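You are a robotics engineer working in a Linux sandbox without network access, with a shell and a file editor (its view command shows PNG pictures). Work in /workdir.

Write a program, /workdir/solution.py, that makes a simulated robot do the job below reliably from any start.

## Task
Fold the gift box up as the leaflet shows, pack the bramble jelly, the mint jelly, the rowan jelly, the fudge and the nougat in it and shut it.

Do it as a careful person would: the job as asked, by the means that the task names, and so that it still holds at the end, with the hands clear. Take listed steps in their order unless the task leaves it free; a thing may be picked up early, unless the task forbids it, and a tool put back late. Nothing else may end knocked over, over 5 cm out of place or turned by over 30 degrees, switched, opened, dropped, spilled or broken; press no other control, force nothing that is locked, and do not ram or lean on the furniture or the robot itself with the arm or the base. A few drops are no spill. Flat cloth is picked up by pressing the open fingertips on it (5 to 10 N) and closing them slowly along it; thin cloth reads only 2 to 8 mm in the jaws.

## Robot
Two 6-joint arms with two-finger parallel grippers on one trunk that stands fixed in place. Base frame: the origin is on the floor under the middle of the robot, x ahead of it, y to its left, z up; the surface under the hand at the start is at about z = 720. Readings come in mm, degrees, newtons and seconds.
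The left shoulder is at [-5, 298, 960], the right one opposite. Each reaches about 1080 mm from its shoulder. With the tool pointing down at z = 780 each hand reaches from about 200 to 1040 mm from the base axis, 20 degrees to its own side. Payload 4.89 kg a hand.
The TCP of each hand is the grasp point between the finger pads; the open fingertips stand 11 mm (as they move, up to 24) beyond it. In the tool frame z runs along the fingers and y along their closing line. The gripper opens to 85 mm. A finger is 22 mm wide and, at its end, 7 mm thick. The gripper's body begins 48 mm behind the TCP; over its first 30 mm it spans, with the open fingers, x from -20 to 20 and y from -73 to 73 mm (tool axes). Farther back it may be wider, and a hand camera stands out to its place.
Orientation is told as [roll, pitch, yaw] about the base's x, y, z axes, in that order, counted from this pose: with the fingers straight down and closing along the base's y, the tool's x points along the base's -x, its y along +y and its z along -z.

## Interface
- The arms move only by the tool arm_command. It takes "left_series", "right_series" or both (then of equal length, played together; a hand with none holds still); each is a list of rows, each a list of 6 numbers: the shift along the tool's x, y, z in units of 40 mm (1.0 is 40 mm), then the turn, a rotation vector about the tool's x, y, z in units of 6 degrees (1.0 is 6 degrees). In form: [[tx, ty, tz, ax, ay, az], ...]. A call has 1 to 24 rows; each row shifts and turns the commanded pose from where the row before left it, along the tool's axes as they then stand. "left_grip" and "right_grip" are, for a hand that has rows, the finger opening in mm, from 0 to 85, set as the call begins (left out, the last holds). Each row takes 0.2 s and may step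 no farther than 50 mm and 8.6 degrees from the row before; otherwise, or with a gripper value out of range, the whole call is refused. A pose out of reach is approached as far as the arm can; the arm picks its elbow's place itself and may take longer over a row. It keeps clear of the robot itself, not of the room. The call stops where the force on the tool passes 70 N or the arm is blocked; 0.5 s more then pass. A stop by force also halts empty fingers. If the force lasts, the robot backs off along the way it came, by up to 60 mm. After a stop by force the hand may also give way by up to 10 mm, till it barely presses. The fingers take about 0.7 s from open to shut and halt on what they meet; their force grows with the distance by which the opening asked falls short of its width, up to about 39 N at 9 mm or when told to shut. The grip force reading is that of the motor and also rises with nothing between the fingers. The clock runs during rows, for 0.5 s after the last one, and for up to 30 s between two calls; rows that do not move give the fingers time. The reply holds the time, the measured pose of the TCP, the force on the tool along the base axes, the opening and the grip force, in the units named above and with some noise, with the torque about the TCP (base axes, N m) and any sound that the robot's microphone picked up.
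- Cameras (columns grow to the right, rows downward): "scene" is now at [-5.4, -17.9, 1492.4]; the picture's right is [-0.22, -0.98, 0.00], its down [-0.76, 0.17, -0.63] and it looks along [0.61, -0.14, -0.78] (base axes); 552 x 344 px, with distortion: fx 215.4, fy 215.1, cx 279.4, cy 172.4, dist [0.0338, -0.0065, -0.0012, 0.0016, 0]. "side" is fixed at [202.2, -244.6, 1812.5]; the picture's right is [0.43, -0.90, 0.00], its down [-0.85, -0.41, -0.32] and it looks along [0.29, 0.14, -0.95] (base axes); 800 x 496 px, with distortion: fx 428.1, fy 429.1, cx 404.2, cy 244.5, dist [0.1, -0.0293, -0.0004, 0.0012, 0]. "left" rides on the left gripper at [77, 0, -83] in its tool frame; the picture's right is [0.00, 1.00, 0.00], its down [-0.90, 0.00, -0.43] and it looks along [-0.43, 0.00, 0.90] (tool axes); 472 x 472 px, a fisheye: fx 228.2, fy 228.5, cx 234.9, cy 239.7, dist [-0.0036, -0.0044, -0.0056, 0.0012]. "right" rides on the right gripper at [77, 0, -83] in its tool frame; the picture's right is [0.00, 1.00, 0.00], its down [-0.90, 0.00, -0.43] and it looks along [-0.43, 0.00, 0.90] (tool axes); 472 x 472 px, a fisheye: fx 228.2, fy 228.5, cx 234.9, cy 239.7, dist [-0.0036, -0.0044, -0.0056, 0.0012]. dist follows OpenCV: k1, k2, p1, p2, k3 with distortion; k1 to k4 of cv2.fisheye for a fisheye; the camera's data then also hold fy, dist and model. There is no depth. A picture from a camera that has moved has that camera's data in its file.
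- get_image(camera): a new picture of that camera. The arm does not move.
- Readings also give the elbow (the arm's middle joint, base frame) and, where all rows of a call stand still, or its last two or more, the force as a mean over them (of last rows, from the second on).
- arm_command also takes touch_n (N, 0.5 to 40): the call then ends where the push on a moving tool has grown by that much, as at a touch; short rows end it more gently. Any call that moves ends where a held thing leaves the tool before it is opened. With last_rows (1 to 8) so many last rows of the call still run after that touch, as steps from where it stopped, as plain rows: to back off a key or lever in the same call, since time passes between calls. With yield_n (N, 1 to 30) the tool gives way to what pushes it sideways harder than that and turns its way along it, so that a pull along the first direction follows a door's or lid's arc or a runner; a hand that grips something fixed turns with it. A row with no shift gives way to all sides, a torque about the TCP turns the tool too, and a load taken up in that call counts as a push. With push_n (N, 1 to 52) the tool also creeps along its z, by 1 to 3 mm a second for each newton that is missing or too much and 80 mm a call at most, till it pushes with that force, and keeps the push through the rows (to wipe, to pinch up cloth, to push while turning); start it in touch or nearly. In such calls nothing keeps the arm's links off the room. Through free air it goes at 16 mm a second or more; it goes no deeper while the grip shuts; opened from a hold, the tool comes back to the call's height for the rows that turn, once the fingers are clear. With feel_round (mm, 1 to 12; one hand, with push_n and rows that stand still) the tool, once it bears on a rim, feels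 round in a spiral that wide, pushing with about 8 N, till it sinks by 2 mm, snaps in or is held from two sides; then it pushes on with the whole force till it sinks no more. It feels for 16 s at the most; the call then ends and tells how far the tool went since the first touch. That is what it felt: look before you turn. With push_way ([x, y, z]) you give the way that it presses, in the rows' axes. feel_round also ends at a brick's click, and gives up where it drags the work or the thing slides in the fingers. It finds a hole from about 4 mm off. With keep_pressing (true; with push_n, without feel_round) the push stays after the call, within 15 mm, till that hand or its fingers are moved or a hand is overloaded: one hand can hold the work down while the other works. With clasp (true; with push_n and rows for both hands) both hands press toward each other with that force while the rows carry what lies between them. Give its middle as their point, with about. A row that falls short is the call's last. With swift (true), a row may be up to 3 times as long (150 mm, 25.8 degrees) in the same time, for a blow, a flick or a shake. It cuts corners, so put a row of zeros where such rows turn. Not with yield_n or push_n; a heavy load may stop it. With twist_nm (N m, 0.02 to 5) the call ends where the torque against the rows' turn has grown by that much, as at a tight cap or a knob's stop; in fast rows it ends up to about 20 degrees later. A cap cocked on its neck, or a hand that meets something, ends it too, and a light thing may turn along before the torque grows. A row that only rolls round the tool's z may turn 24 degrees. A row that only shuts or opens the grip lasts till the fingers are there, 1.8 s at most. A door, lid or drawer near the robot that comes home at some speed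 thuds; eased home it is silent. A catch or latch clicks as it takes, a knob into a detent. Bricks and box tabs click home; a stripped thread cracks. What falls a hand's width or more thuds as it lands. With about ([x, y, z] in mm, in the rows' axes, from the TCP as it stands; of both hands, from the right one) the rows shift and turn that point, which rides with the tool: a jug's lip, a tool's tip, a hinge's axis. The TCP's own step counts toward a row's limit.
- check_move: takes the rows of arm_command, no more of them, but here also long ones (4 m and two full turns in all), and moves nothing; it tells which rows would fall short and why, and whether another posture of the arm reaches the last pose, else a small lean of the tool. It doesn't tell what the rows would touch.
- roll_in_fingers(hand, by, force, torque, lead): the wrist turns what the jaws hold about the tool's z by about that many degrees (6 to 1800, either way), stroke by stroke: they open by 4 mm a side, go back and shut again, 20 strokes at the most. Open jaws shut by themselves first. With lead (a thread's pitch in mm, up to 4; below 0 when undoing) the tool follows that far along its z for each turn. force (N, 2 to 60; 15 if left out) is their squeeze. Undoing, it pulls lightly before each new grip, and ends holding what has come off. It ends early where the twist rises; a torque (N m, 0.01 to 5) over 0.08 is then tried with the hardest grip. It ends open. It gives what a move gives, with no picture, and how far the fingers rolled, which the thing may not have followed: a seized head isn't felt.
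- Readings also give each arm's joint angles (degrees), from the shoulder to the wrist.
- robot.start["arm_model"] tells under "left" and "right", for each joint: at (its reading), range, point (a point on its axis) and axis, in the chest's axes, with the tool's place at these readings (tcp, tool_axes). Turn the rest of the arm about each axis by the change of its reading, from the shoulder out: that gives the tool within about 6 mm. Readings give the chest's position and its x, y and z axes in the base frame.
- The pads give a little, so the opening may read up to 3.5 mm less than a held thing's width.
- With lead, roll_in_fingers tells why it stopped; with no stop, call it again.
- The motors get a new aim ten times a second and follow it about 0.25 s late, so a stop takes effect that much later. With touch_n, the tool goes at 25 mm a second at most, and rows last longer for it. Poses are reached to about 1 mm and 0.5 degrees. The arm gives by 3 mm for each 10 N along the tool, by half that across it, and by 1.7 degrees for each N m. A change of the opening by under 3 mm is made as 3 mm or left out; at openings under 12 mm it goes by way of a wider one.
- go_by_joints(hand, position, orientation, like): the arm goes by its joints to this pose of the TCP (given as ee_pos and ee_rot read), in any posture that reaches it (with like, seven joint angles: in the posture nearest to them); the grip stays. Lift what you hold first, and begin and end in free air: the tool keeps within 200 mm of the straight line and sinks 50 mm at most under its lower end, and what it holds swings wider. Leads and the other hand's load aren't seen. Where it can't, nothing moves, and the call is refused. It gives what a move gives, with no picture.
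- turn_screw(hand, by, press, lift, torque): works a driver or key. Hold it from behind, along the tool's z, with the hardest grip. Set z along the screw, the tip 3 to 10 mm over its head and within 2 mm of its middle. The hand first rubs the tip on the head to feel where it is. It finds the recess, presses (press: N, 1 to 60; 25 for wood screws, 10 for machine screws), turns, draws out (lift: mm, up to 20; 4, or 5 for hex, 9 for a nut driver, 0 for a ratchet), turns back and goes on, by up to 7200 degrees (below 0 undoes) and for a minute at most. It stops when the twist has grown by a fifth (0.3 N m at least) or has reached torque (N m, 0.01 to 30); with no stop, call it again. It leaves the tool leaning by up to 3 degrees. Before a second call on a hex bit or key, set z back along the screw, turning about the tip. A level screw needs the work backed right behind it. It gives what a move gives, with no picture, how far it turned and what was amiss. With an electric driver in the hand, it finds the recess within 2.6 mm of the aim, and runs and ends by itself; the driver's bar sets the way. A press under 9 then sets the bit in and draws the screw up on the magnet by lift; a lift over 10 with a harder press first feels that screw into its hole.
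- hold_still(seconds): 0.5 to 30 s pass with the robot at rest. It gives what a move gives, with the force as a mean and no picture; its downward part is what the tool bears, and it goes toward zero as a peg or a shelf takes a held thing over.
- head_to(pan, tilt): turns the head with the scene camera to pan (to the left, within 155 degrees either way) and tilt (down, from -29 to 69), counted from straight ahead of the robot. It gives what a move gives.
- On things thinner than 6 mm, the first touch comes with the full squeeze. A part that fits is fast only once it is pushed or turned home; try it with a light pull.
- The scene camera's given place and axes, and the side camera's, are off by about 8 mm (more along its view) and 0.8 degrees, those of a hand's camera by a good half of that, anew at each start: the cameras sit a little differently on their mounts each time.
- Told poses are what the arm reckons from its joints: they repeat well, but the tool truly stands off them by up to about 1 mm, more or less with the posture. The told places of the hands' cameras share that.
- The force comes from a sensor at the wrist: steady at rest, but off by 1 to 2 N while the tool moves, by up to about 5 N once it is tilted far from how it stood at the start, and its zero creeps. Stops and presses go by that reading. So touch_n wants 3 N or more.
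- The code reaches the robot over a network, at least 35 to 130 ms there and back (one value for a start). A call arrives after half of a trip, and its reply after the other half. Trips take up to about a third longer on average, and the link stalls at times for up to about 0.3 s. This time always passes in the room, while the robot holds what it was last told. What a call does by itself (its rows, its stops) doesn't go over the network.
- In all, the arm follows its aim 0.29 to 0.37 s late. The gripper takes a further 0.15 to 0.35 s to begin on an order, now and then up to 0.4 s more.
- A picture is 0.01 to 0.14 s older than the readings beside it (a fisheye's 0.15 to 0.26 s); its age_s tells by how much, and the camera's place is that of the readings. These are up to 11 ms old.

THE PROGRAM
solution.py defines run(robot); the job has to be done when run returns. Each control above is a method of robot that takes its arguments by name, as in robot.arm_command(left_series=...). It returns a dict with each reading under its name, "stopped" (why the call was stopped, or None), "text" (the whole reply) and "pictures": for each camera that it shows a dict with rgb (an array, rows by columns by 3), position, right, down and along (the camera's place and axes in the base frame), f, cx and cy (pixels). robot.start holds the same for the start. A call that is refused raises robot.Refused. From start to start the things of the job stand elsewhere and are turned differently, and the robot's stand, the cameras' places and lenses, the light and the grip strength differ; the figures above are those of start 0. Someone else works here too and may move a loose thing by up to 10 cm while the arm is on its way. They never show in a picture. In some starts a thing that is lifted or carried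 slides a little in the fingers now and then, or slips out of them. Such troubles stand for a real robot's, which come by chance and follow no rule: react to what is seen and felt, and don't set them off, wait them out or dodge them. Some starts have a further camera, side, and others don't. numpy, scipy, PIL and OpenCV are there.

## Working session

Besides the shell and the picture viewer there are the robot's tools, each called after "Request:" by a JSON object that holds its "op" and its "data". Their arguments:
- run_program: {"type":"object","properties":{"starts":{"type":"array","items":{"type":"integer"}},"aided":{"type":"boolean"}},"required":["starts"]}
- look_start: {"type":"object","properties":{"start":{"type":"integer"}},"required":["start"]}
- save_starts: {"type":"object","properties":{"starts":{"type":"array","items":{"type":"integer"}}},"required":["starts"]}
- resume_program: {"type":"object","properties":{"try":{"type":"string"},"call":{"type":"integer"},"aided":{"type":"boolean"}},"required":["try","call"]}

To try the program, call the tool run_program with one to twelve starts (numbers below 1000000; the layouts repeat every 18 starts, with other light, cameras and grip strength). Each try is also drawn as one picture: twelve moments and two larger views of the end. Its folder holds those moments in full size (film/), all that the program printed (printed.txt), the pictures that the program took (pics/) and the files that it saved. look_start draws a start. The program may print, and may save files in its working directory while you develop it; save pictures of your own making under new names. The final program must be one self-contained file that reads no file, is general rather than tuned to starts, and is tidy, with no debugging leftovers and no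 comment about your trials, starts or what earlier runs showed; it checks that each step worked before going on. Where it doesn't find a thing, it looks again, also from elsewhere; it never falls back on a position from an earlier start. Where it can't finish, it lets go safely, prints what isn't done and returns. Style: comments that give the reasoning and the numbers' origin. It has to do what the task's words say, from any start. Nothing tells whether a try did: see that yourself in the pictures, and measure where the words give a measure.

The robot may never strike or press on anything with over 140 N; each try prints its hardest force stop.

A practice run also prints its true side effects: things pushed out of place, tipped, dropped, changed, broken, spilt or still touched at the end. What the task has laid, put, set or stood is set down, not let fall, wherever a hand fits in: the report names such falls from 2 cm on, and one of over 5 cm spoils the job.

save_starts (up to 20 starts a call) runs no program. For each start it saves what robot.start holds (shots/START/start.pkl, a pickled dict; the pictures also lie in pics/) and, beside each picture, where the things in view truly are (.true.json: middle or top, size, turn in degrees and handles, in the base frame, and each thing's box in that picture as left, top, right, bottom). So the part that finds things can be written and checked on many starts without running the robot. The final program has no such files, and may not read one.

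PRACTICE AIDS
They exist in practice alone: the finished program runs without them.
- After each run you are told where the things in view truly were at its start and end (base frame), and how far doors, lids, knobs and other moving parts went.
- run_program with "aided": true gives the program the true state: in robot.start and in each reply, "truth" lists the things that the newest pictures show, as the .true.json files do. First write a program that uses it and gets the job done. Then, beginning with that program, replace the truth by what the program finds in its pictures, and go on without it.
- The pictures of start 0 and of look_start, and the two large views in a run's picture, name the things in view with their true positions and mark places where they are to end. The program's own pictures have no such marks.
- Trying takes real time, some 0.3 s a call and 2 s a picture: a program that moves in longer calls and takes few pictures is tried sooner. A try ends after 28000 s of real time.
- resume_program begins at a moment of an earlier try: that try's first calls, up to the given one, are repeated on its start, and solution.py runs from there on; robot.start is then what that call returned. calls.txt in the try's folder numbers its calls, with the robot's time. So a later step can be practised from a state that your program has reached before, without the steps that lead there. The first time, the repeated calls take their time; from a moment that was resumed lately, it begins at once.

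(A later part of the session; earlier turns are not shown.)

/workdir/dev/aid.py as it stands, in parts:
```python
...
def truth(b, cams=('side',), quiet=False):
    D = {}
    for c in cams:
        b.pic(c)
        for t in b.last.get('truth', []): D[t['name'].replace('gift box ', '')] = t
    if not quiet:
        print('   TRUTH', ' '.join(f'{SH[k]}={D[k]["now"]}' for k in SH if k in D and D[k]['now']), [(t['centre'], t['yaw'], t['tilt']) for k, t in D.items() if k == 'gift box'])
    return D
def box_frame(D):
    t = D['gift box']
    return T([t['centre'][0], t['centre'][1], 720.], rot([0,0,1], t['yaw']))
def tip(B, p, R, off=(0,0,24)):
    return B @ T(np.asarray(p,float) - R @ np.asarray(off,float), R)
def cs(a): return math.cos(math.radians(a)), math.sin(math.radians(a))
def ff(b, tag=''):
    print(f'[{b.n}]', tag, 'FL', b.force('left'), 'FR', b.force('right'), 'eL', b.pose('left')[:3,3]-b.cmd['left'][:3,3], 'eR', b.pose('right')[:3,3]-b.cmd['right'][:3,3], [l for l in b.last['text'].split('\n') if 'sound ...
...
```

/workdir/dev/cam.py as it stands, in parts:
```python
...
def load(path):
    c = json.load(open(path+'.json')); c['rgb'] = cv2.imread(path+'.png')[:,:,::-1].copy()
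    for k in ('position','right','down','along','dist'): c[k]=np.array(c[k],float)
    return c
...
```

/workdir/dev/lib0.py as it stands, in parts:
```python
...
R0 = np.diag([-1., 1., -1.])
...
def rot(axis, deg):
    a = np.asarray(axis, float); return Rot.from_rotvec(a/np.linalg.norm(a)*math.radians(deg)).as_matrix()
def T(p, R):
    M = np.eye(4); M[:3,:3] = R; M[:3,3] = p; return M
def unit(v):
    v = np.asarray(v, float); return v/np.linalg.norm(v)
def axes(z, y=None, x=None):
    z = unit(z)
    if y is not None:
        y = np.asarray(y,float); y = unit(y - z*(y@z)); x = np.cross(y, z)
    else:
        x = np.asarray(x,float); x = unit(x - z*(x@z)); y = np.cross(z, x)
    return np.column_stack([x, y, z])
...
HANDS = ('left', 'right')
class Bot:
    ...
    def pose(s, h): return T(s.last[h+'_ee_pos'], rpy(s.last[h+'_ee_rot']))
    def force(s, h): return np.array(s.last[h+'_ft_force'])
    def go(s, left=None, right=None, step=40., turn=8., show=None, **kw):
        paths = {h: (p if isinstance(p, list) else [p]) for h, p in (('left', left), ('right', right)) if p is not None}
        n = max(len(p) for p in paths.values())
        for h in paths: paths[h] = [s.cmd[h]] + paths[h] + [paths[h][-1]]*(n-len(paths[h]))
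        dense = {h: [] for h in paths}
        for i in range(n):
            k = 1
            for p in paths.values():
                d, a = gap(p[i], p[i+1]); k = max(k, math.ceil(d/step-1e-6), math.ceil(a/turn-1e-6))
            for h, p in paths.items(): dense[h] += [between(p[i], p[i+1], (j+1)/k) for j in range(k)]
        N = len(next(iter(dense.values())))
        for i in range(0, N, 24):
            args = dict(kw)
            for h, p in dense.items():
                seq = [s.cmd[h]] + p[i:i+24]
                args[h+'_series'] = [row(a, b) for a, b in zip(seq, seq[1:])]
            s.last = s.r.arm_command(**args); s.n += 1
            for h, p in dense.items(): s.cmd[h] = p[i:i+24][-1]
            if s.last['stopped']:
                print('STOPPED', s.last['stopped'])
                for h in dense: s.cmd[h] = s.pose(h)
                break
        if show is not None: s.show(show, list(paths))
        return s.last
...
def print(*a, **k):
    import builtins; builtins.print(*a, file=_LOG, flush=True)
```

```bash
cd /workdir
cat > dev/lib1.py <<'EOF'
def tlen(w): return 24.3 - (56.78 - math.sqrt(57.15**2 - (w/2-6.5)**2))
def shifted(P, d):
    Q = P.copy(); Q[:3,3] += d; return Q
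def frame(B, x, y, deg):
    return B @ T([x,y,0], rot([0,0,1],deg))
def press(b, h, P, fz, side=(0,0)):
    """P: pose at first touch. Press with fz; side: wanted sideways force on the tool."""
    b.go(**{h: shifted(P,[0,0,70])}, **{h+'_grip':0})
    b.go(**{h: shifted(P,[0,0,8])})
    f0 = b.force(h)
    out = unit(np.r_[P[:2,3]-[60, 420 if h=='left' else -420], 0])
    b.go(**{h: shifted(P, np.array([0,0,-0.45*fz]) - out*0.1*fz - np.r_[side,0]*0.33)}, step=3)
    for k in range(2):
        e = np.r_[side,fz] - (b.force(h)-f0)
        if np.abs(e).max() < 2.5: break
        b.go(**{h: shifted(b.cmd[h], -e*[0.3,0.3,0.4])})
    print('press', h, b.force(h)-f0)
def unpress(b, h, up=70):
    P = b.pose(h); b.go(**{h: [shifted(P,[0,0,3]), shifted(P,[0,0,up])]})
def face(a, r):
    c,s = cs(a); return np.array([r*c+1.5*s, 1.5+r*s-1.5*c])
class Pair:
    def __init__(s, H, w, cam_out=True):
        s.H=H; s.w=w; s.h=w/2+2.4; s.sg = 1 if cam_out else -1
    def __call__(s, p1, p2=None):
        p2 = p1 if p2 is None else p2
        dx,dz=p2[0]-p1[0],p2[1]-p1[1]; dy=math.sqrt(4*s.h**2-dx*dx-dz*dz)
        R = axes([0,0,-1], y=[dx,dy,dz]); yv=unit([dx,dy,dz])*-s.sg; zv=unit(np.array([0,0,-1.])+yv*yv[2]); R=np.column_stack([np.cross(yv,zv),yv,zv])
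        return tip(s.H,[(p1[0]+p2[0])/2,0,(p1[1]+p2[1])/2],R,(-11*s.sg,0,tlen(s.w)))
def get_under(b, h, two, L, push=7, lift=10):
    g = lambda *p, **k: b.go(**{h: list(p)}, **k)
    g(two((L+6,90),(L+11,90)), **{h+'_grip':two.w}); g(two((L+6,10),(L+11,10)))
    f0 = b.force(h)
    g(two((L+5,-2),(L+10,0)), step=3); print('table', b.force(h)-f0)
    x = L-push
    g(*[two((x,-2),(x+9,0))]*2, step=2); print('push', b.force(h)-f0)
    g(two((x-.5,lift),(x+9,1)), two((x-.5,lift),(x-1.5,1.5)), step=2); print('over', b.force(h)-f0)
    g(two((x+9,lift),(x-1.5,2)), two((x+9,2),(x-1.5,2)), two((x,2)), step=3); print('both', b.force(h)-f0)
def swing(two, L, a, margin=9):
    if a < 90:
        return two(face(a, L-np.interp(a,[0,50,85],[6,5,0])) - [0, margin-np.interp(a,[10,60,90],[3,3,0])])
    return two(face(a, L-margin))
def fold(b, h, two, L, amax, dwell=8):
    get_under(b, h, two, L)
    b.go(**{h: [swing(two,L,a) for a in np.r_[14:50:3, np.linspace(50,amax,int((amax-50)/5))]]})
    print('at max', b.force(h)); truth(b,(h,))
    b.r.hold_still(seconds=dwell)
    b.go(**{h: [two(face(a,L-9)) for a in np.linspace(amax,60,12)]})
    b.go(**{h: shifted(b.cmd[h],[0,0,60])})
EOF
python3 - <<'EOF'
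s=open('/workdir/dev/lib0.py').read()
s=s.replace("for h in dense: s.cmd[h] = s.pose(h)","for h in HANDS: s.cmd[h] = s.pose(h)")
open('/workdir/dev/lib0.py','w').write(s)
EOF
cat > dev/e4.py <<'EOF'
def run(robot):
    b = Bot(robot)
    D = truth(b); B = box_frame(D)
    RL = rot([1,0,0], -35) @ R0
    press(b,'left',tip(B,[0,45,3+1.5],RL),25,B[:2,0]*2)
    B = box_frame(truth(b,('left',)))
    fold(b,'right',Pair(frame(B,-96.6,-15,180),50),51,140)
    B = box_frame(truth(b,('right',)))
    b.go(left=shifted(b.cmd['left'],B[:3,0]*2.0)); ff(b)
    fold(b,'right',Pair(frame(B,96.6,-15,0),50,False),51,140)
    truth(b,('right',))
    b.go(right=tip(B,[0,-200,150],R0)); truth(b,('right','side'))
EOF
cat dev/lib0.py dev/aid.py dev/lib1.py dev/e4.py > solution.py
```

```text
(no output)
```

Request:
{"op": "run_program", "data": {"starts": [13], "aided": true}}

```text
start 13: the program ran to its end; ended at 78 s after 37 calls; force stops 0; side effects: gift box is still touched; picture: runs/016_start13/film.png
truly, at the start (base frame, mm): gift box middle [712.0, -84.0, 721.0], turned -2.0 degrees; bramble jelly middle [566.0, -392.0, 741.0], turned 47.0 degrees; gift box inside top [712.0, -83.0, 723.0], turned -2.0 degrees; mint jelly middle [852.0, -454.0, 741.0], turned -39.0 degrees; rowan jelly middle [759.0, -348.0, 741.0], turned 115.0 degrees; fudge middle [606.0, 310.0, 732.0], turned -125.0 degrees; nougat middle [900.0, 342.0, 732.0], turned 74.0 degrees; gift box left lid wing middle [608.0, 142.0, 721.0], turned to 0.0 degrees (shut 90.0, open 0.0); gift box left back ear middle [594.0, 31.0, 721.0], turned to 0.0 degrees (shut 90.0, open 0.0); gift box lid middle [720.0, 135.0, 721.0], turned to 0.0 degrees (shut 90.0, open 0.0); gift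 box back wall middle [716.0, 28.0, 721.0], turned to -0.0 degrees (shut 90.0, open 0.0); gift box left side middle [590.0, -80.0, 721.0], turned to 0.0 degrees (shut 90.0, open 0.0); gift box left front ear middle [586.0, -193.0, 721.0], turned to -0.0 degrees (shut 90.0, open 0.0); gift box inner wall middle [706.0, -254.0, 721.0], turned to -0.0 degrees (shut 90.0, open 0.0); gift box lid flap middle [723.0, 237.0, 721.0], turned to 0.0 degrees (shut 90.0, open 0.0); gift box wall top middle [707.0, -226.0, 721.0], turned to -0.0 degrees (shut 90.0, open 0.0)
truly, at the end (base frame, mm): gift box middle [713.0, -84.0, 721.0], turned -2.0 degrees; bramble jelly middle [566.0, -392.0, 741.0], turned 47.0 degrees; gift box inside top [713.0, -83.0, 723.0], turned -2.0 degrees; mint jelly middle [852.0, -454.0, 741.0], turned -39.0 degrees; rowan jelly middle [759.0, -348.0, 741.0], turned 115.0 degrees; fudge middle [606.0, 310.0, 732.0], turned -125.0 degrees; nougat middle [900.0, 342.0, 732.0], turned 74.0 degrees; gift box back wall middle [716.0, 28.0, 722.0], turned to 0.0 degrees (shut 90.0, open 0.0); gift box left back ear middle [614.0, 30.0, 746.0], turned to -1.4 degrees (shut 90.0, open 0.0); gift box left side middle [612.0, -81.0, 747.0], turned to 79.6 degrees (shut 90.0, open 0.0); gift box right back ear middle [818.0, 25.0, 746.0], turned to 0.0 degrees (shut 90.0, open 0.0); gift box right side middle [814.0, -87.0, 747.0], turned to 78.6 degrees (shut 90.0, open 0.0); gift box lid middle [719.0, 135.0, 722.0], turned to -0.0 degrees (shut 90.0, open 0.0); gift box front wall middle [710.0, -196.0, 722.0], turned to 0.0 degrees (shut 90.0, open 0.0); gift box inner wall middle [708.0, -254.0, 722.0], turned to -0.0 degrees (shut 90.0, open 0.0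); gift box wall top middle [709.0, -225.0, 722.0], turned to -0.0 degrees (shut 90.0, open 0.0)
truly, parts that move: gift box left lid wing turns from 90 (shut) to 0 (open) degrees: 0 at the start, 0 to 0 on the way, 0 at the end; gift box left back ear turns from 90 (shut) to 0 (open) degrees: 0 at the start, -1.4 to 0 on the way, -1.4 at the end; gift box lid turns from 90 (shut) to 0 (open) degrees: 0 at the start, 0 to 0 on the way, -0 at the end; gift box back wall turns from 90 (shut) to 0 (open) degrees: -0 at the start, -0 to -0 on the way, 0 at the end; gift box left side turns from 90 (shut) to 0 (open) degrees: 0 at the start, 0 to 135 on the way, 79.6 at the end; gift box left front ear turns from 90 (shut) to 0 (open) degrees: -0 at the start, -1.4 to -0 on the way, -1.4 at the end; gift box inner wall turns from 90 (shut) to 0 (open) degrees: -0 at the start, -0 to -0 on the way, -0 at the end; gift box lid flap turns from 90 (shut) to 0 (open) degrees: 0 at the start, 0 to 0 on the way, 0 at the end
```

```bash
cd /workdir; d=$(ls -d runs/* | tail -1); echo $d; cat $d/log.txt; tail -1 $d/calls.txt
```

```text
runs/016_start13
   TRUTH  [([712.0, -84.0, 721.0], -2.0, 0)]
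press left [ 1.6 -0.2 24.3]
   TRUTH  [([712.0, -84.0, 721.0], -2.0, 0)]
table [ 0.4 -0.3  3.7]
push [-16.4   2.9   6.9]
over [-12.5  -0.2  -0.9]
both [-9.5 -2.6 -0.7]
at max [-1.6 -0.2  5.5]
   TRUTH LS=134.5 LFE=-0.4 LBE=-0.4 [([715.0, -84.0, 721.0], -1.0, 0)]
   TRUTH LS=79.6 LFE=-1.4 LBE=-1.4 [([715.0, -84.0, 721.0], -1.0, 0)]
[20]  FL [ 0.2  3.6 25.4] FR [ 0.  -0.1  0. ] eL [ 2.4  0.6 12.6] eR [ 0.5 -0.1 -0.4] []
table [-0.6  0.5  2.6]
push [11.5 -2.1  0.3]
over [13.3 -1.4 -1.7]
both [ 7.9 -2.  -2.8]
at max [ 1.5 -0.2  4. ]
   TRUTH LS=79.6 RS=132.6 LBE=-1.4 [([713.0, -84.0, 721.0], -2.0, 0)]
   TRUTH LS=79.6 RS=78.6 LBE=-1.4 [([713.0, -84.0, 721.0], -2.0, 0)]
   TRUTH LS=79.6 RS=78.6 LBE=-1.4 [([713.0, -84.0, 721.0], -2.0, 0)]
37 78.2 s get_image
```

```bash
cd /workdir; ls; cat dev/lib0.py dev/aid.py dev/lib1.py dev/e4.py dev/cam.py
```

```text
dev
pics
runs
shots
solution.py
start0
import numpy as np, cv2, pickle, math
from scipy.spatial.transform import Rotation as Rot
np.set_printoptions(precision=1, suppress=True, linewidth=200)
R0 = np.diag([-1., 1., -1.])
def rpy(r): return Rot.from_euler('xyz', r, degrees=True).as_matrix() @ R0
def to_rpy(R): return Rot.from_matrix(R @ R0).as_euler('xyz', degrees=True)
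def rot(axis, deg):
    a = np.asarray(axis, float); return Rot.from_rotvec(a/np.linalg.norm(a)*math.radians(deg)).as_matrix()
def T(p, R):
    M = np.eye(4); M[:3,:3] = R; M[:3,3] = p; return M
def unit(v):
    v = np.asarray(v, float); return v/np.linalg.norm(v)
def axes(z, y=None, x=None):
    z = unit(z)
    if y is not None:
        y = np.asarray(y,float); y = unit(y - z*(y@z)); x = np.cross(y, z)
    else:
        x = np.asarray(x,float); x = unit(x - z*(x@z)); y = np.cross(z, x)
    return np.column_stack([x, y, z])
def between(A, B, s):
    rv = Rot.from_matrix(A[:3,:3].T @ B[:3,:3]).as_rotvec()
    return T(A[:3,3]*(1-s) + B[:3,3]*s, A[:3,:3] @ Rot.from_rotvec(rv*s).as_matrix())
def gap(A, B):
    return np.linalg.norm(A[:3,3]-B[:3,3]), math.degrees(Rot.from_matrix(A[:3,:3].T @ B[:3,:3]).magnitude())
def row(A, B):
    return [float(v) for v in np.r_[A[:3,:3].T @ (B[:3,3]-A[:3,3])/40, np.degrees(Rot.from_matrix(A[:3,:3].T @ B[:3,:3]).as_rotvec())/6]]
HANDS = ('left', 'right')
class Bot:
    def __init__(s, robot):
        s.r = robot; s.last = robot.start; s.n = 0
        s.cmd = {h: s.pose(h) for h in HANDS}
    def pose(s, h): return T(s.last[h+'_ee_pos'], rpy(s.last[h+'_ee_rot']))
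    def force(s, h): return np.array(s.last[h+'_ft_force'])
    def go(s, left=None, right=None, step=40., turn=8., show=None, **kw):
        paths = {h: (p if isinstance(p, list) else [p]) for h, p in (('left', left), ('right', right)) if p is not None}
        n = max(len(p) for p in paths.values())
        for h in paths: paths[h] = [s.cmd[h]] + paths[h] + [paths[h][-1]]*(n-len(paths[h]))
        dense = {h: [] for h in paths}
        for i in range(n):
            k = 1
            for p in paths.values():
                d, a = gap(p[i], p[i+1]); k = max(k, math.ceil(d/step-1e-6), math.ceil(a/turn-1e-6))
            for h, p in paths.items(): dense[h] += [between(p[i], p[i+1], (j+1)/k) for j in range(k)]
        N = len(next(iter(dense.values())))
        for i in range(0, N, 24):
            args = dict(kw)
            for h, p in dense.items():
                seq = [s.cmd[h]] + p[i:i+24]
                args[h+'_series'] = [row(a, b) for a, b in zip(seq, seq[1:])]
            s.last = s.r.arm_command(**args); s.n += 1
            for h, p in dense.items(): s.cmd[h] = p[i:i+24][-1]
            if s.last['stopped']:
                print('STOPPED', s.last['stopped'])
                for h in HANDS: s.cmd[h] = s.pose(h)
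                break
        if show is not None: s.show(show, list(paths))
        return s.last
    def show(s, tag, hands=HANDS):
        for h in hands:
            P = s.pose(h)
            print(f'[{s.n}] t={s.last["time_s"]:.1f}', tag, h, 'p', P[:3,3], 'err', P[:3,3]-s.cmd[h][:3,3], '%.1f' % gap(P, s.cmd[h])[1], 'F', s.force(h), 'w', s.last[h+'_grip_width'], 'q', np.array(s.last[h+'_joint angles']).round().astype(int))
    def pic(s, cam):
        r = s.r.get_image(camera=cam); s.n += 1
        s.last = {**s.last, **r}
        return r['pictures'][cam]
_LOG = open('log.txt', 'w')
def print(*a, **k):
    import builtins; builtins.print(*a, file=_LOG, flush=True)
SH = {'left side':'LS','right side':'RS','left front ear':'LFE','right front ear':'RFE','left back ear':'LBE','right back ear':'RBE','front wall':'FW','wall top':'WT','inner wall':'IW','back wall':'BW','lid':'LID','left lid wing':'LW','right lid wing':'RW','lid flap':'FL'}
def truth(b, cams=('side',), quiet=False):
    D = {}
    for c in cams:
        b.pic(c)
        for t in b.last.get('truth', []): D[t['name'].replace('gift box ', '')] = t
    if not quiet:
        print('   TRUTH', ' '.join(f'{SH[k]}={D[k]["now"]}' for k in SH if k in D and D[k]['now']), [(t['centre'], t['yaw'], t['tilt']) for k, t in D.items() if k == 'gift box'])
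    return D
def box_frame(D):
    t = D['gift box']
    return T([t['centre'][0], t['centre'][1], 720.], rot([0,0,1], t['yaw']))
def tip(B, p, R, off=(0,0,24)):
    return B @ T(np.asarray(p,float) - R @ np.asarray(off,float), R)
def cs(a): return math.cos(math.radians(a)), math.sin(math.radians(a))
def ff(b, tag=''):
    print(f'[{b.n}]', tag, 'FL', b.force('left'), 'FR', b.force('right'), 'eL', b.pose('left')[:3,3]-b.cmd['left'][:3,3], 'eR', b.pose('right')[:3,3]-b.cmd['right'][:3,3], [l for l in b.last['text'].split('\n') if 'sound' in l or 'heard' in l])
def tlen(w): return 24 - (56.95 - math.sqrt(57.15**2 - (w/2-4.9)**2))
def tlen(w): return 24.3 - (56.78 - math.sqrt(57.15**2 - (w/2-6.5)**2))
def tp(b, B, off, h='right'):
    return (np.linalg.inv(B) @ b.pose(h) @ np.r_[off,1])[:3]
def tlen(w): return 24.3 - (56.78 - math.sqrt(57.15**2 - (w/2-6.5)**2))
def shifted(P, d):
    Q = P.copy(); Q[:3,3] += d; return Q
def frame(B, x, y, deg):
    return B @ T([x,y,0], rot([0,0,1],deg))
def press(b, h, P, fz, side=(0,0)):
    """P: pose at first touch. Press with fz; side: wanted sideways force on the tool."""
    b.go(**{h: shifted(P,[0,0,70])}, **{h+'_grip':0})
    b.go(**{h: shifted(P,[0,0,8])})
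    f0 = b.force(h)
    out = unit(np.r_[P[:2,3]-[60, 420 if h=='left' else -420], 0])
    b.go(**{h: shifted(P, np.array([0,0,-0.45*fz]) - out*0.1*fz - np.r_[side,0]*0.33)}, step=3)
    for k in range(2):
        e = np.r_[side,fz] - (b.force(h)-f0)
        if np.abs(e).max() < 2.5: break
        b.go(**{h: shifted(b.cmd[h], -e*[0.3,0.3,0.4])})
    print('press', h, b.force(h)-f0)
def unpress(b, h, up=70):
    P = b.pose(h); b.go(**{h: [shifted(P,[0,0,3]), shifted(P,[0,0,up])]})
def face(a, r):
    c,s = cs(a); return np.array([r*c+1.5*s, 1.5+r*s-1.5*c])
class Pair:
    def __init__(s, H, w, cam_out=True):
        s.H=H; s.w=w; s.h=w/2+2.4; s.sg = 1 if cam_out else -1
    def __call__(s, p1, p2=None):
        p2 = p1 if p2 is None else p2
        dx,dz=p2[0]-p1[0],p2[1]-p1[1]; dy=math.sqrt(4*s.h**2-dx*dx-dz*dz)
        R = axes([0,0,-1], y=[dx,dy,dz]); yv=unit([dx,dy,dz])*-s.sg; zv=unit(np.array([0,0,-1.])+yv*yv[2]); R=np.column_stack([np.cross(yv,zv),yv,zv])
        return tip(s.H,[(p1[0]+p2[0])/2,0,(p1[1]+p2[1])/2],R,(-11*s.sg,0,tlen(s.w)))
def get_under(b, h, two, L, push=7, lift=10):
    g = lambda *p, **k: b.go(**{h: list(p)}, **k)
    g(two((L+6,90),(L+11,90)), **{h+'_grip':two.w}); g(two((L+6,10),(L+11,10)))
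    f0 = b.force(h)
    g(two((L+5,-2),(L+10,0)), step=3); print('table', b.force(h)-f0)
    x = L-push
    g(*[two((x,-2),(x+9,0))]*2, step=2); print('push', b.force(h)-f0)
    g(two((x-.5,lift),(x+9,1)), two((x-.5,lift),(x-1.5,1.5)), step=2); print('over', b.force(h)-f0)
    g(two((x+9,lift),(x-1.5,2)), two((x+9,2),(x-1.5,2)), two((x,2)), step=3); print('both', b.force(h)-f0)
def swing(two, L, a, margin=9):
    if a < 90:
        return two(face(a, L-np.interp(a,[0,50,85],[6,5,0])) - [0, margin-np.interp(a,[10,60,90],[3,3,0])])
    return two(face(a, L-margin))
def fold(b, h, two, L, amax, dwell=8):
    get_under(b, h, two, L)
    b.go(**{h: [swing(two,L,a) for a in np.r_[14:50:3, np.linspace(50,amax,int((amax-50)/5))]]})
    print('at max', b.force(h)); truth(b,(h,))
    b.r.hold_still(seconds=dwell)
    b.go(**{h: [two(face(a,L-9)) for a in np.linspace(amax,60,12)]})
    b.go(**{h: shifted(b.cmd[h],[0,0,60])})
def run(robot):
    b = Bot(robot)
    D = truth(b); B = box_frame(D)
    RL = rot([1,0,0], -35) @ R0
    press(b,'left',tip(B,[0,45,3+1.5],RL),25,B[:2,0]*2)
    B = box_frame(truth(b,('left',)))
    fold(b,'right',Pair(frame(B,-96.6,-15,180),50),51,140)
    B = box_frame(truth(b,('right',)))
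    b.go(left=shifted(b.cmd['left'],B[:3,0]*2.0)); ff(b)
    fold(b,'right',Pair(frame(B,96.6,-15,0),50,False),51,140)
    truth(b,('right',))
    b.go(right=tip(B,[0,-200,150],R0)); truth(b,('right','side'))
import numpy as np, cv2, json
def load(path):
    c = json.load(open(path+'.json')); c['rgb'] = cv2.imread(path+'.png')[:,:,::-1].copy()
    for k in ('position','right','down','along','dist'): c[k]=np.array(c[k],float)
    return c
def project(c, P):
    P = np.asarray(P,float); d = P - c['position']
    x,y,z = d@c['right'], d@c['down'], d@c['along']; k=c['dist']
    if c['model']=='fisheye':
        r = np.hypot(x,y); t = np.arctan2(r,z); t2=t*t
        s = t*(1+t2*(k[0]+t2*(k[1]+t2*(k[2]+t2*k[3]))))/np.maximum(r,1e-9); u,v = x*s,y*s
    else:
        x,y = x/z,y/z; r2=x*x+y*y; s=1+r2*(k[0]+r2*(k[1]+r2*k[4]))
        u = x*s+2*k[2]*x*y+k[3]*(r2+2*x*x); v=y*s+k[2]*(r2+2*y*y)+2*k[3]*x*y
    return np.stack([c['cx']+c['f']*u, c['cy']+c['fy']*v],-1)
```

```bash
cd /workdir; ls runs; cat runs/016_start13/log.txt; cat runs/016_start13/calls.txt | cut -c1-200; ls runs/016_start13/pics
```

```text
002_start11
003_start13
004_start13
005_start13
006_start13
007_start13
008_start4
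009_start13
010_start13
011_start13
012_start13
013_start13
014_start13
015_start13
016_start13
   TRUTH  [([712.0, -84.0, 721.0], -2.0, 0)]
press left [ 1.6 -0.2 24.3]
   TRUTH  [([712.0, -84.0, 721.0], -2.0, 0)]
table [ 0.4 -0.3  3.7]
push [-16.4   2.9   6.9]
over [-12.5  -0.2  -0.9]
both [-9.5 -2.6 -0.7]
at max [-1.6 -0.2  5.5]
   TRUTH LS=134.5 LFE=-0.4 LBE=-0.4 [([715.0, -84.0, 721.0], -1.0, 0)]
   TRUTH LS=79.6 LFE=-1.4 LBE=-1.4 [([715.0, -84.0, 721.0], -1.0, 0)]
[20]  FL [ 0.2  3.6 25.4] FR [ 0.  -0.1  0. ] eL [ 2.4  0.6 12.6] eR [ 0.5 -0.1 -0.4] []
table [-0.6  0.5  2.6]
push [11.5 -2.1  0.3]
over [13.3 -1.4 -1.7]
both [ 7.9 -2.  -2.8]
at max [ 1.5 -0.2  4. ]
   TRUTH LS=79.6 RS=132.6 LBE=-1.4 [([713.0, -84.0, 721.0], -2.0, 0)]
   TRUTH LS=79.6 RS=78.6 LBE=-1.4 [([713.0, -84.0, 721.0], -2.0, 0)]
   TRUTH LS=79.6 RS=78.6 LBE=-1.4 [([713.0, -84.0, 721.0], -2.0, 0)]
1 0.1 s get_image
2 2.3 s arm_command
3 3.5 s arm_command
4 5.7 s arm_command
5 6.7 s arm_command
6 7.7 s arm_command
7 7.8 s get_image
8 10.5 s arm_command
9 11.7 s arm_command
10 14.2 s arm_command
11 16.4 s arm_command
12 18.7 s arm_command
13 20.7 s arm_command
14 26.3 s arm_command
15 28.3 s arm_command
16 28.4 s get_image
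17 37.0 s hold_still
18 40.2 s arm_command
19 41.4 s arm_command
20 41.5 s get_image
21 42.5 s arm_command
22 45.8 s arm_command
23 47.0 s arm_command
24 48.6 s arm_command
25 50.8 s arm_command
26 53.2 s arm_command
27 55.2 s arm_command
28 60.8 s arm_command
29 62.7 s arm_command
30 62.9 s get_image
31 71.5 s hold_still
32 74.7 s arm_command
33 75.9 s arm_command
34 76.0 s get_image
35 78.0 s arm_command
36 78.1 s get_image
37 78.2 s get_image
000_left.json
000_left.png
000_right.json
000_right.png
000_scene.json
000_scene.png
000_side.json
000_side.png
001_side.json
001_side.png
008_left.json
008_left.png
020_right.json
020_right.png
025_right.json
025_right.png
039_right.json
039_right.png
044_right.json
044_right.png
047_right.json
047_right.png
048_side.json
048_side.png
```

View /workdir/runs/016_start13/film.png

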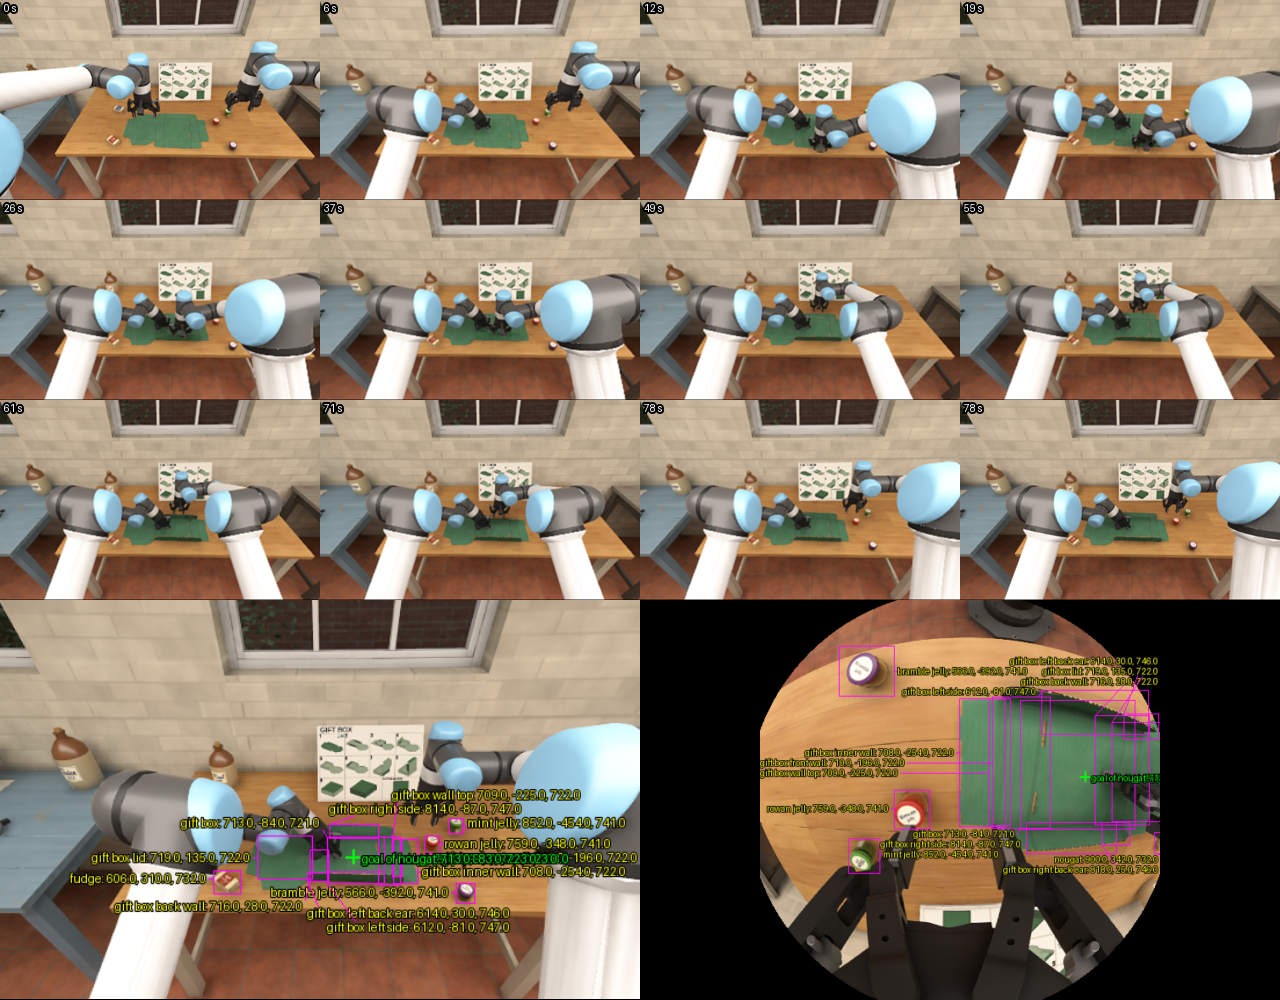

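View /workdir/runs/016_start13/pics/047_right.png

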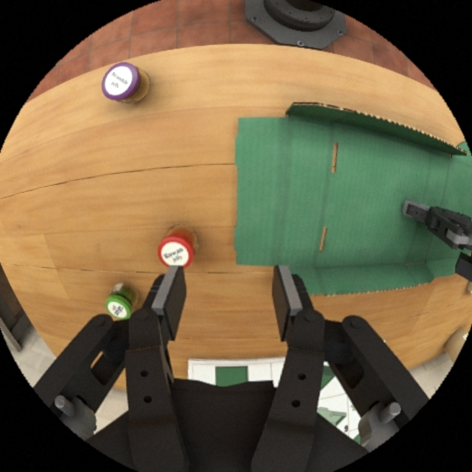

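View /workdir/runs/016_start13/pics/048_side.png

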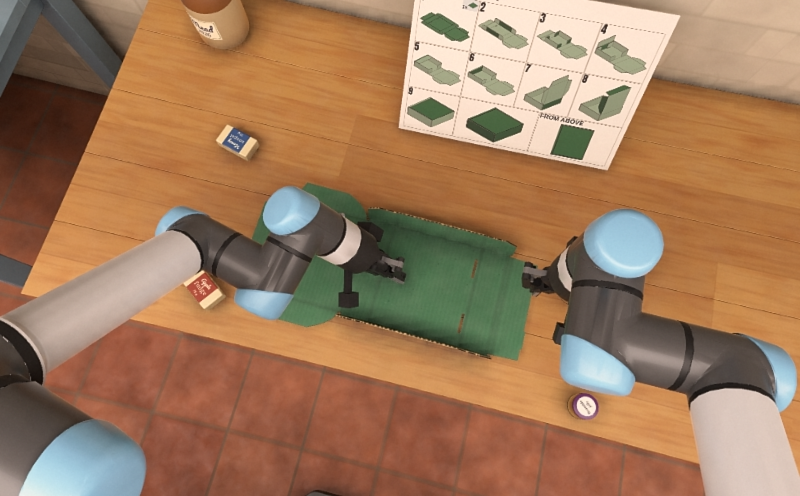

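```bash
cd /workdir; ls -la pics dev; cat shots/13/pics/000_side.true.json | python3 -c "
import json,sys
d=json.load(sys.stdin)
for t in (d if isinstance(d,list) else d.get('things',d)): print(t)
"
```

```text
dev:
total 40
drwxr-xr-x 2 agent agent 4096 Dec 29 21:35 .
drwxr-xr-x 7 agent agent 4096 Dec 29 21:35 ..
-rw-r--r-- 1 agent agent 1444 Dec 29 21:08 aid.py
-rw-r--r-- 1 agent agent  759 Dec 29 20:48 cam.py
-rw-r--r-- 1 agent agent  865 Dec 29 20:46 e1.py
-rw-r--r-- 1 agent agent  964 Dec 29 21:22 e2.py
-rw-r--r-- 1 agent agent 1124 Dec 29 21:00 e3.py
-rw-r--r-- 1 agent agent  503 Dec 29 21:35 e4.py
-rw-r--r-- 1 agent agent 3469 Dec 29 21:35 lib0.py
-rw-r--r-- 1 agent agent 2581 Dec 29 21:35 lib1.py

pics:
total 10632
drwxr-xr-x 2 agent agent    4096 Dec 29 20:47 .
drwxr-xr-x 7 agent agent    4096 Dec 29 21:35 ..
-rw-r--r-- 1 agent agent 2403264 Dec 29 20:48 a.png
-rw-r--r-- 1 agent agent 1429747 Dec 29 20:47 b.png
-rw-r--r-- 1 agent agent 3667485 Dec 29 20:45 m0.png
-rw-r--r-- 1 agent agent 3370998 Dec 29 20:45 m1.png
{'name': 'gift box', 'centre': [712.0, -84.0, 721.0], 'size': [193.0, 173.0, 3.0], 'yaw': -2.0, 'tilt': 0, 'foot_top_z': [720.0, 723.0], 'box': [367, 225, 483, 348]}
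{'name': 'bramble jelly', 'centre': [566.0, -392.0, 741.0], 'size': [43.0, 43.0, 42.0], 'yaw': 47.0, 'tilt': 0, 'foot_top_z': [720.0, 762.0], 'box': [567, 393, 599, 420]}
{'name': 'gift box inside', 'top': [712.0, -83.0, 723.0], 'size': [166.0, 136.0], 'yaw': -2.0}
{'name': 'mint jelly', 'centre': [852.0, -454.0, 741.0], 'size': [43.0, 43.0, 42.0], 'yaw': -39.0, 'tilt': 0, 'foot_top_z': [720.0, 762.0], 'box': [624, 244, 656, 271]}
{'name': 'rowan jelly', 'centre': [759.0, -348.0, 741.0], 'size': [43.0, 43.0, 42.0], 'yaw': 115.0, 'tilt': 0, 'foot_top_z': [720.0, 762.0], 'box': [559, 278, 589, 306]}
{'name': 'fudge', 'centre': [606.0, 310.0, 732.0], 'size': [70.0, 42.0, 24.0], 'yaw': -125.0, 'tilt': 0, 'foot_top_z': [720.0, 744.0]}
{'name': 'nougat', 'centre': [900.0, 342.0, 732.0], 'size': [70.0, 42.0, 24.0], 'yaw': 74.0, 'tilt': 0, 'foot_top_z': [720.0, 744.0], 'box': [216, 124, 260, 161]}
{'name': 'gift box left lid wing', 'centre': [608.0, 142.0, 721.0], 'handles': [[593.0, 154.0, 721.0]], 'moves': 'turns', 'axis': [0.03, 1.0, 0.0], 'pivot': [628.0, 138.0, 721.0], 'now': 0.0, 'shut_open': [90.0, 0.0], 'box': [293, 299, 338, 320]}
{'name': 'gift box left back ear', 'centre': [594.0, 31.0, 721.0], 'handles': [[605.0, 53.0, 721.0]], 'moves': 'turns', 'axis': [1.0, -0.03, 0.0], 'pivot': [592.0, 3.0, 721.0], 'now': 0.0, 'shut_open': [90.0, 0.0], 'box': [332, 315, 368, 348]}
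{'name': 'gift box lid', 'centre': [720.0, 135.0, 721.0], 'moves': 'turns', 'axis': [1.0, -0.03, 0.0], 'pivot': [717.0, 53.0, 721.0], 'now': 0.0, 'shut_open': [90.0, 0.0], 'box': [266, 198, 369, 312]}
{'name': 'gift box back wall', 'centre': [716.0, 28.0, 721.0], 'moves': 'turns', 'axis': [1.0, -0.03, 0.0], 'pivot': [715.0, 2.0, 721.0], 'now': -0.0, 'shut_open': [90.0, 0.0], 'box': [340, 218, 395, 322]}
{'name': 'gift box left side', 'centre': [590.0, -80.0, 721.0], 'moves': 'turns', 'axis': [0.03, 1.0, 0.0], 'pivot': [616.0, -81.0, 721.0], 'now': 0.0, 'shut_open': [90.0, 0.0], 'box': [360, 323, 457, 376]}
{'name': 'gift box left front ear', 'centre': [586.0, -193.0, 721.0], 'handles': [[596.0, -216.0, 721.0]], 'moves': 'turns', 'axis': [-1.0, 0.03, 0.0], 'pivot': [587.0, -163.0, 721.0], 'now': -0.0, 'shut_open': [90.0, 0.0], 'box': [450, 349, 489, 381]}
{'name': 'gift box inner wall', 'centre': [706.0, -254.0, 721.0], 'handles': [[706.0, -271.0, 721.0]], 'moves': 'turns', 'axis': [-1.0, 0.03, 0.0], 'pivot': [707.0, -229.0, 721.0], 'now': -0.0, 'shut_open': [90.0, 0.0], 'box': [489, 258, 538, 362]}
{'name': 'gift box lid flap', 'centre': [723.0, 237.0, 721.0], 'handles': [[724.0, 251.0, 721.0]], 'moves': 'turns', 'axis': [1.0, -0.03, 0.0], 'pivot': [723.0, 216.0, 721.0], 'now': 0.0, 'shut_open': [90.0, 0.0], 'box': [248, 200, 289, 264]}
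{'name': 'gift box wall top', 'centre': [707.0, -226.0, 721.0], 'moves': 'turns', 'axis': [-1.0, 0.03, 0.0], 'pivot': [707.0, -222.0, 721.0], 'now': -0.0, 'shut_open': [90.0, 0.0], 'box': [486, 257, 513, 356]}
```

```bash
cd /workdir; python3 -c "
import cv2
im=cv2.imread('runs/016_start13/pics/048_side.png')[0:180,390:690]
cv2.imwrite('pics/a.png',cv2.resize(im,None,fx=4,fy=4,interpolation=cv2.INTER_CUBIC))
"; ls runs/*/pics | grep -c png; ls runs/002_start11/pics
```

```text
270
000_left.json
000_left.png
000_right.json
000_right.png
000_scene.json
000_scene.png
000_side.json
000_side.png
002_left.json
002_left.png
005_left.json
005_left.png
007_left.json
007_left.png
009_left.json
009_left.png
013_left.json
013_left.png
015_left.json
015_left.png
021_left.json
021_left.png
022_side.json
022_side.png
```

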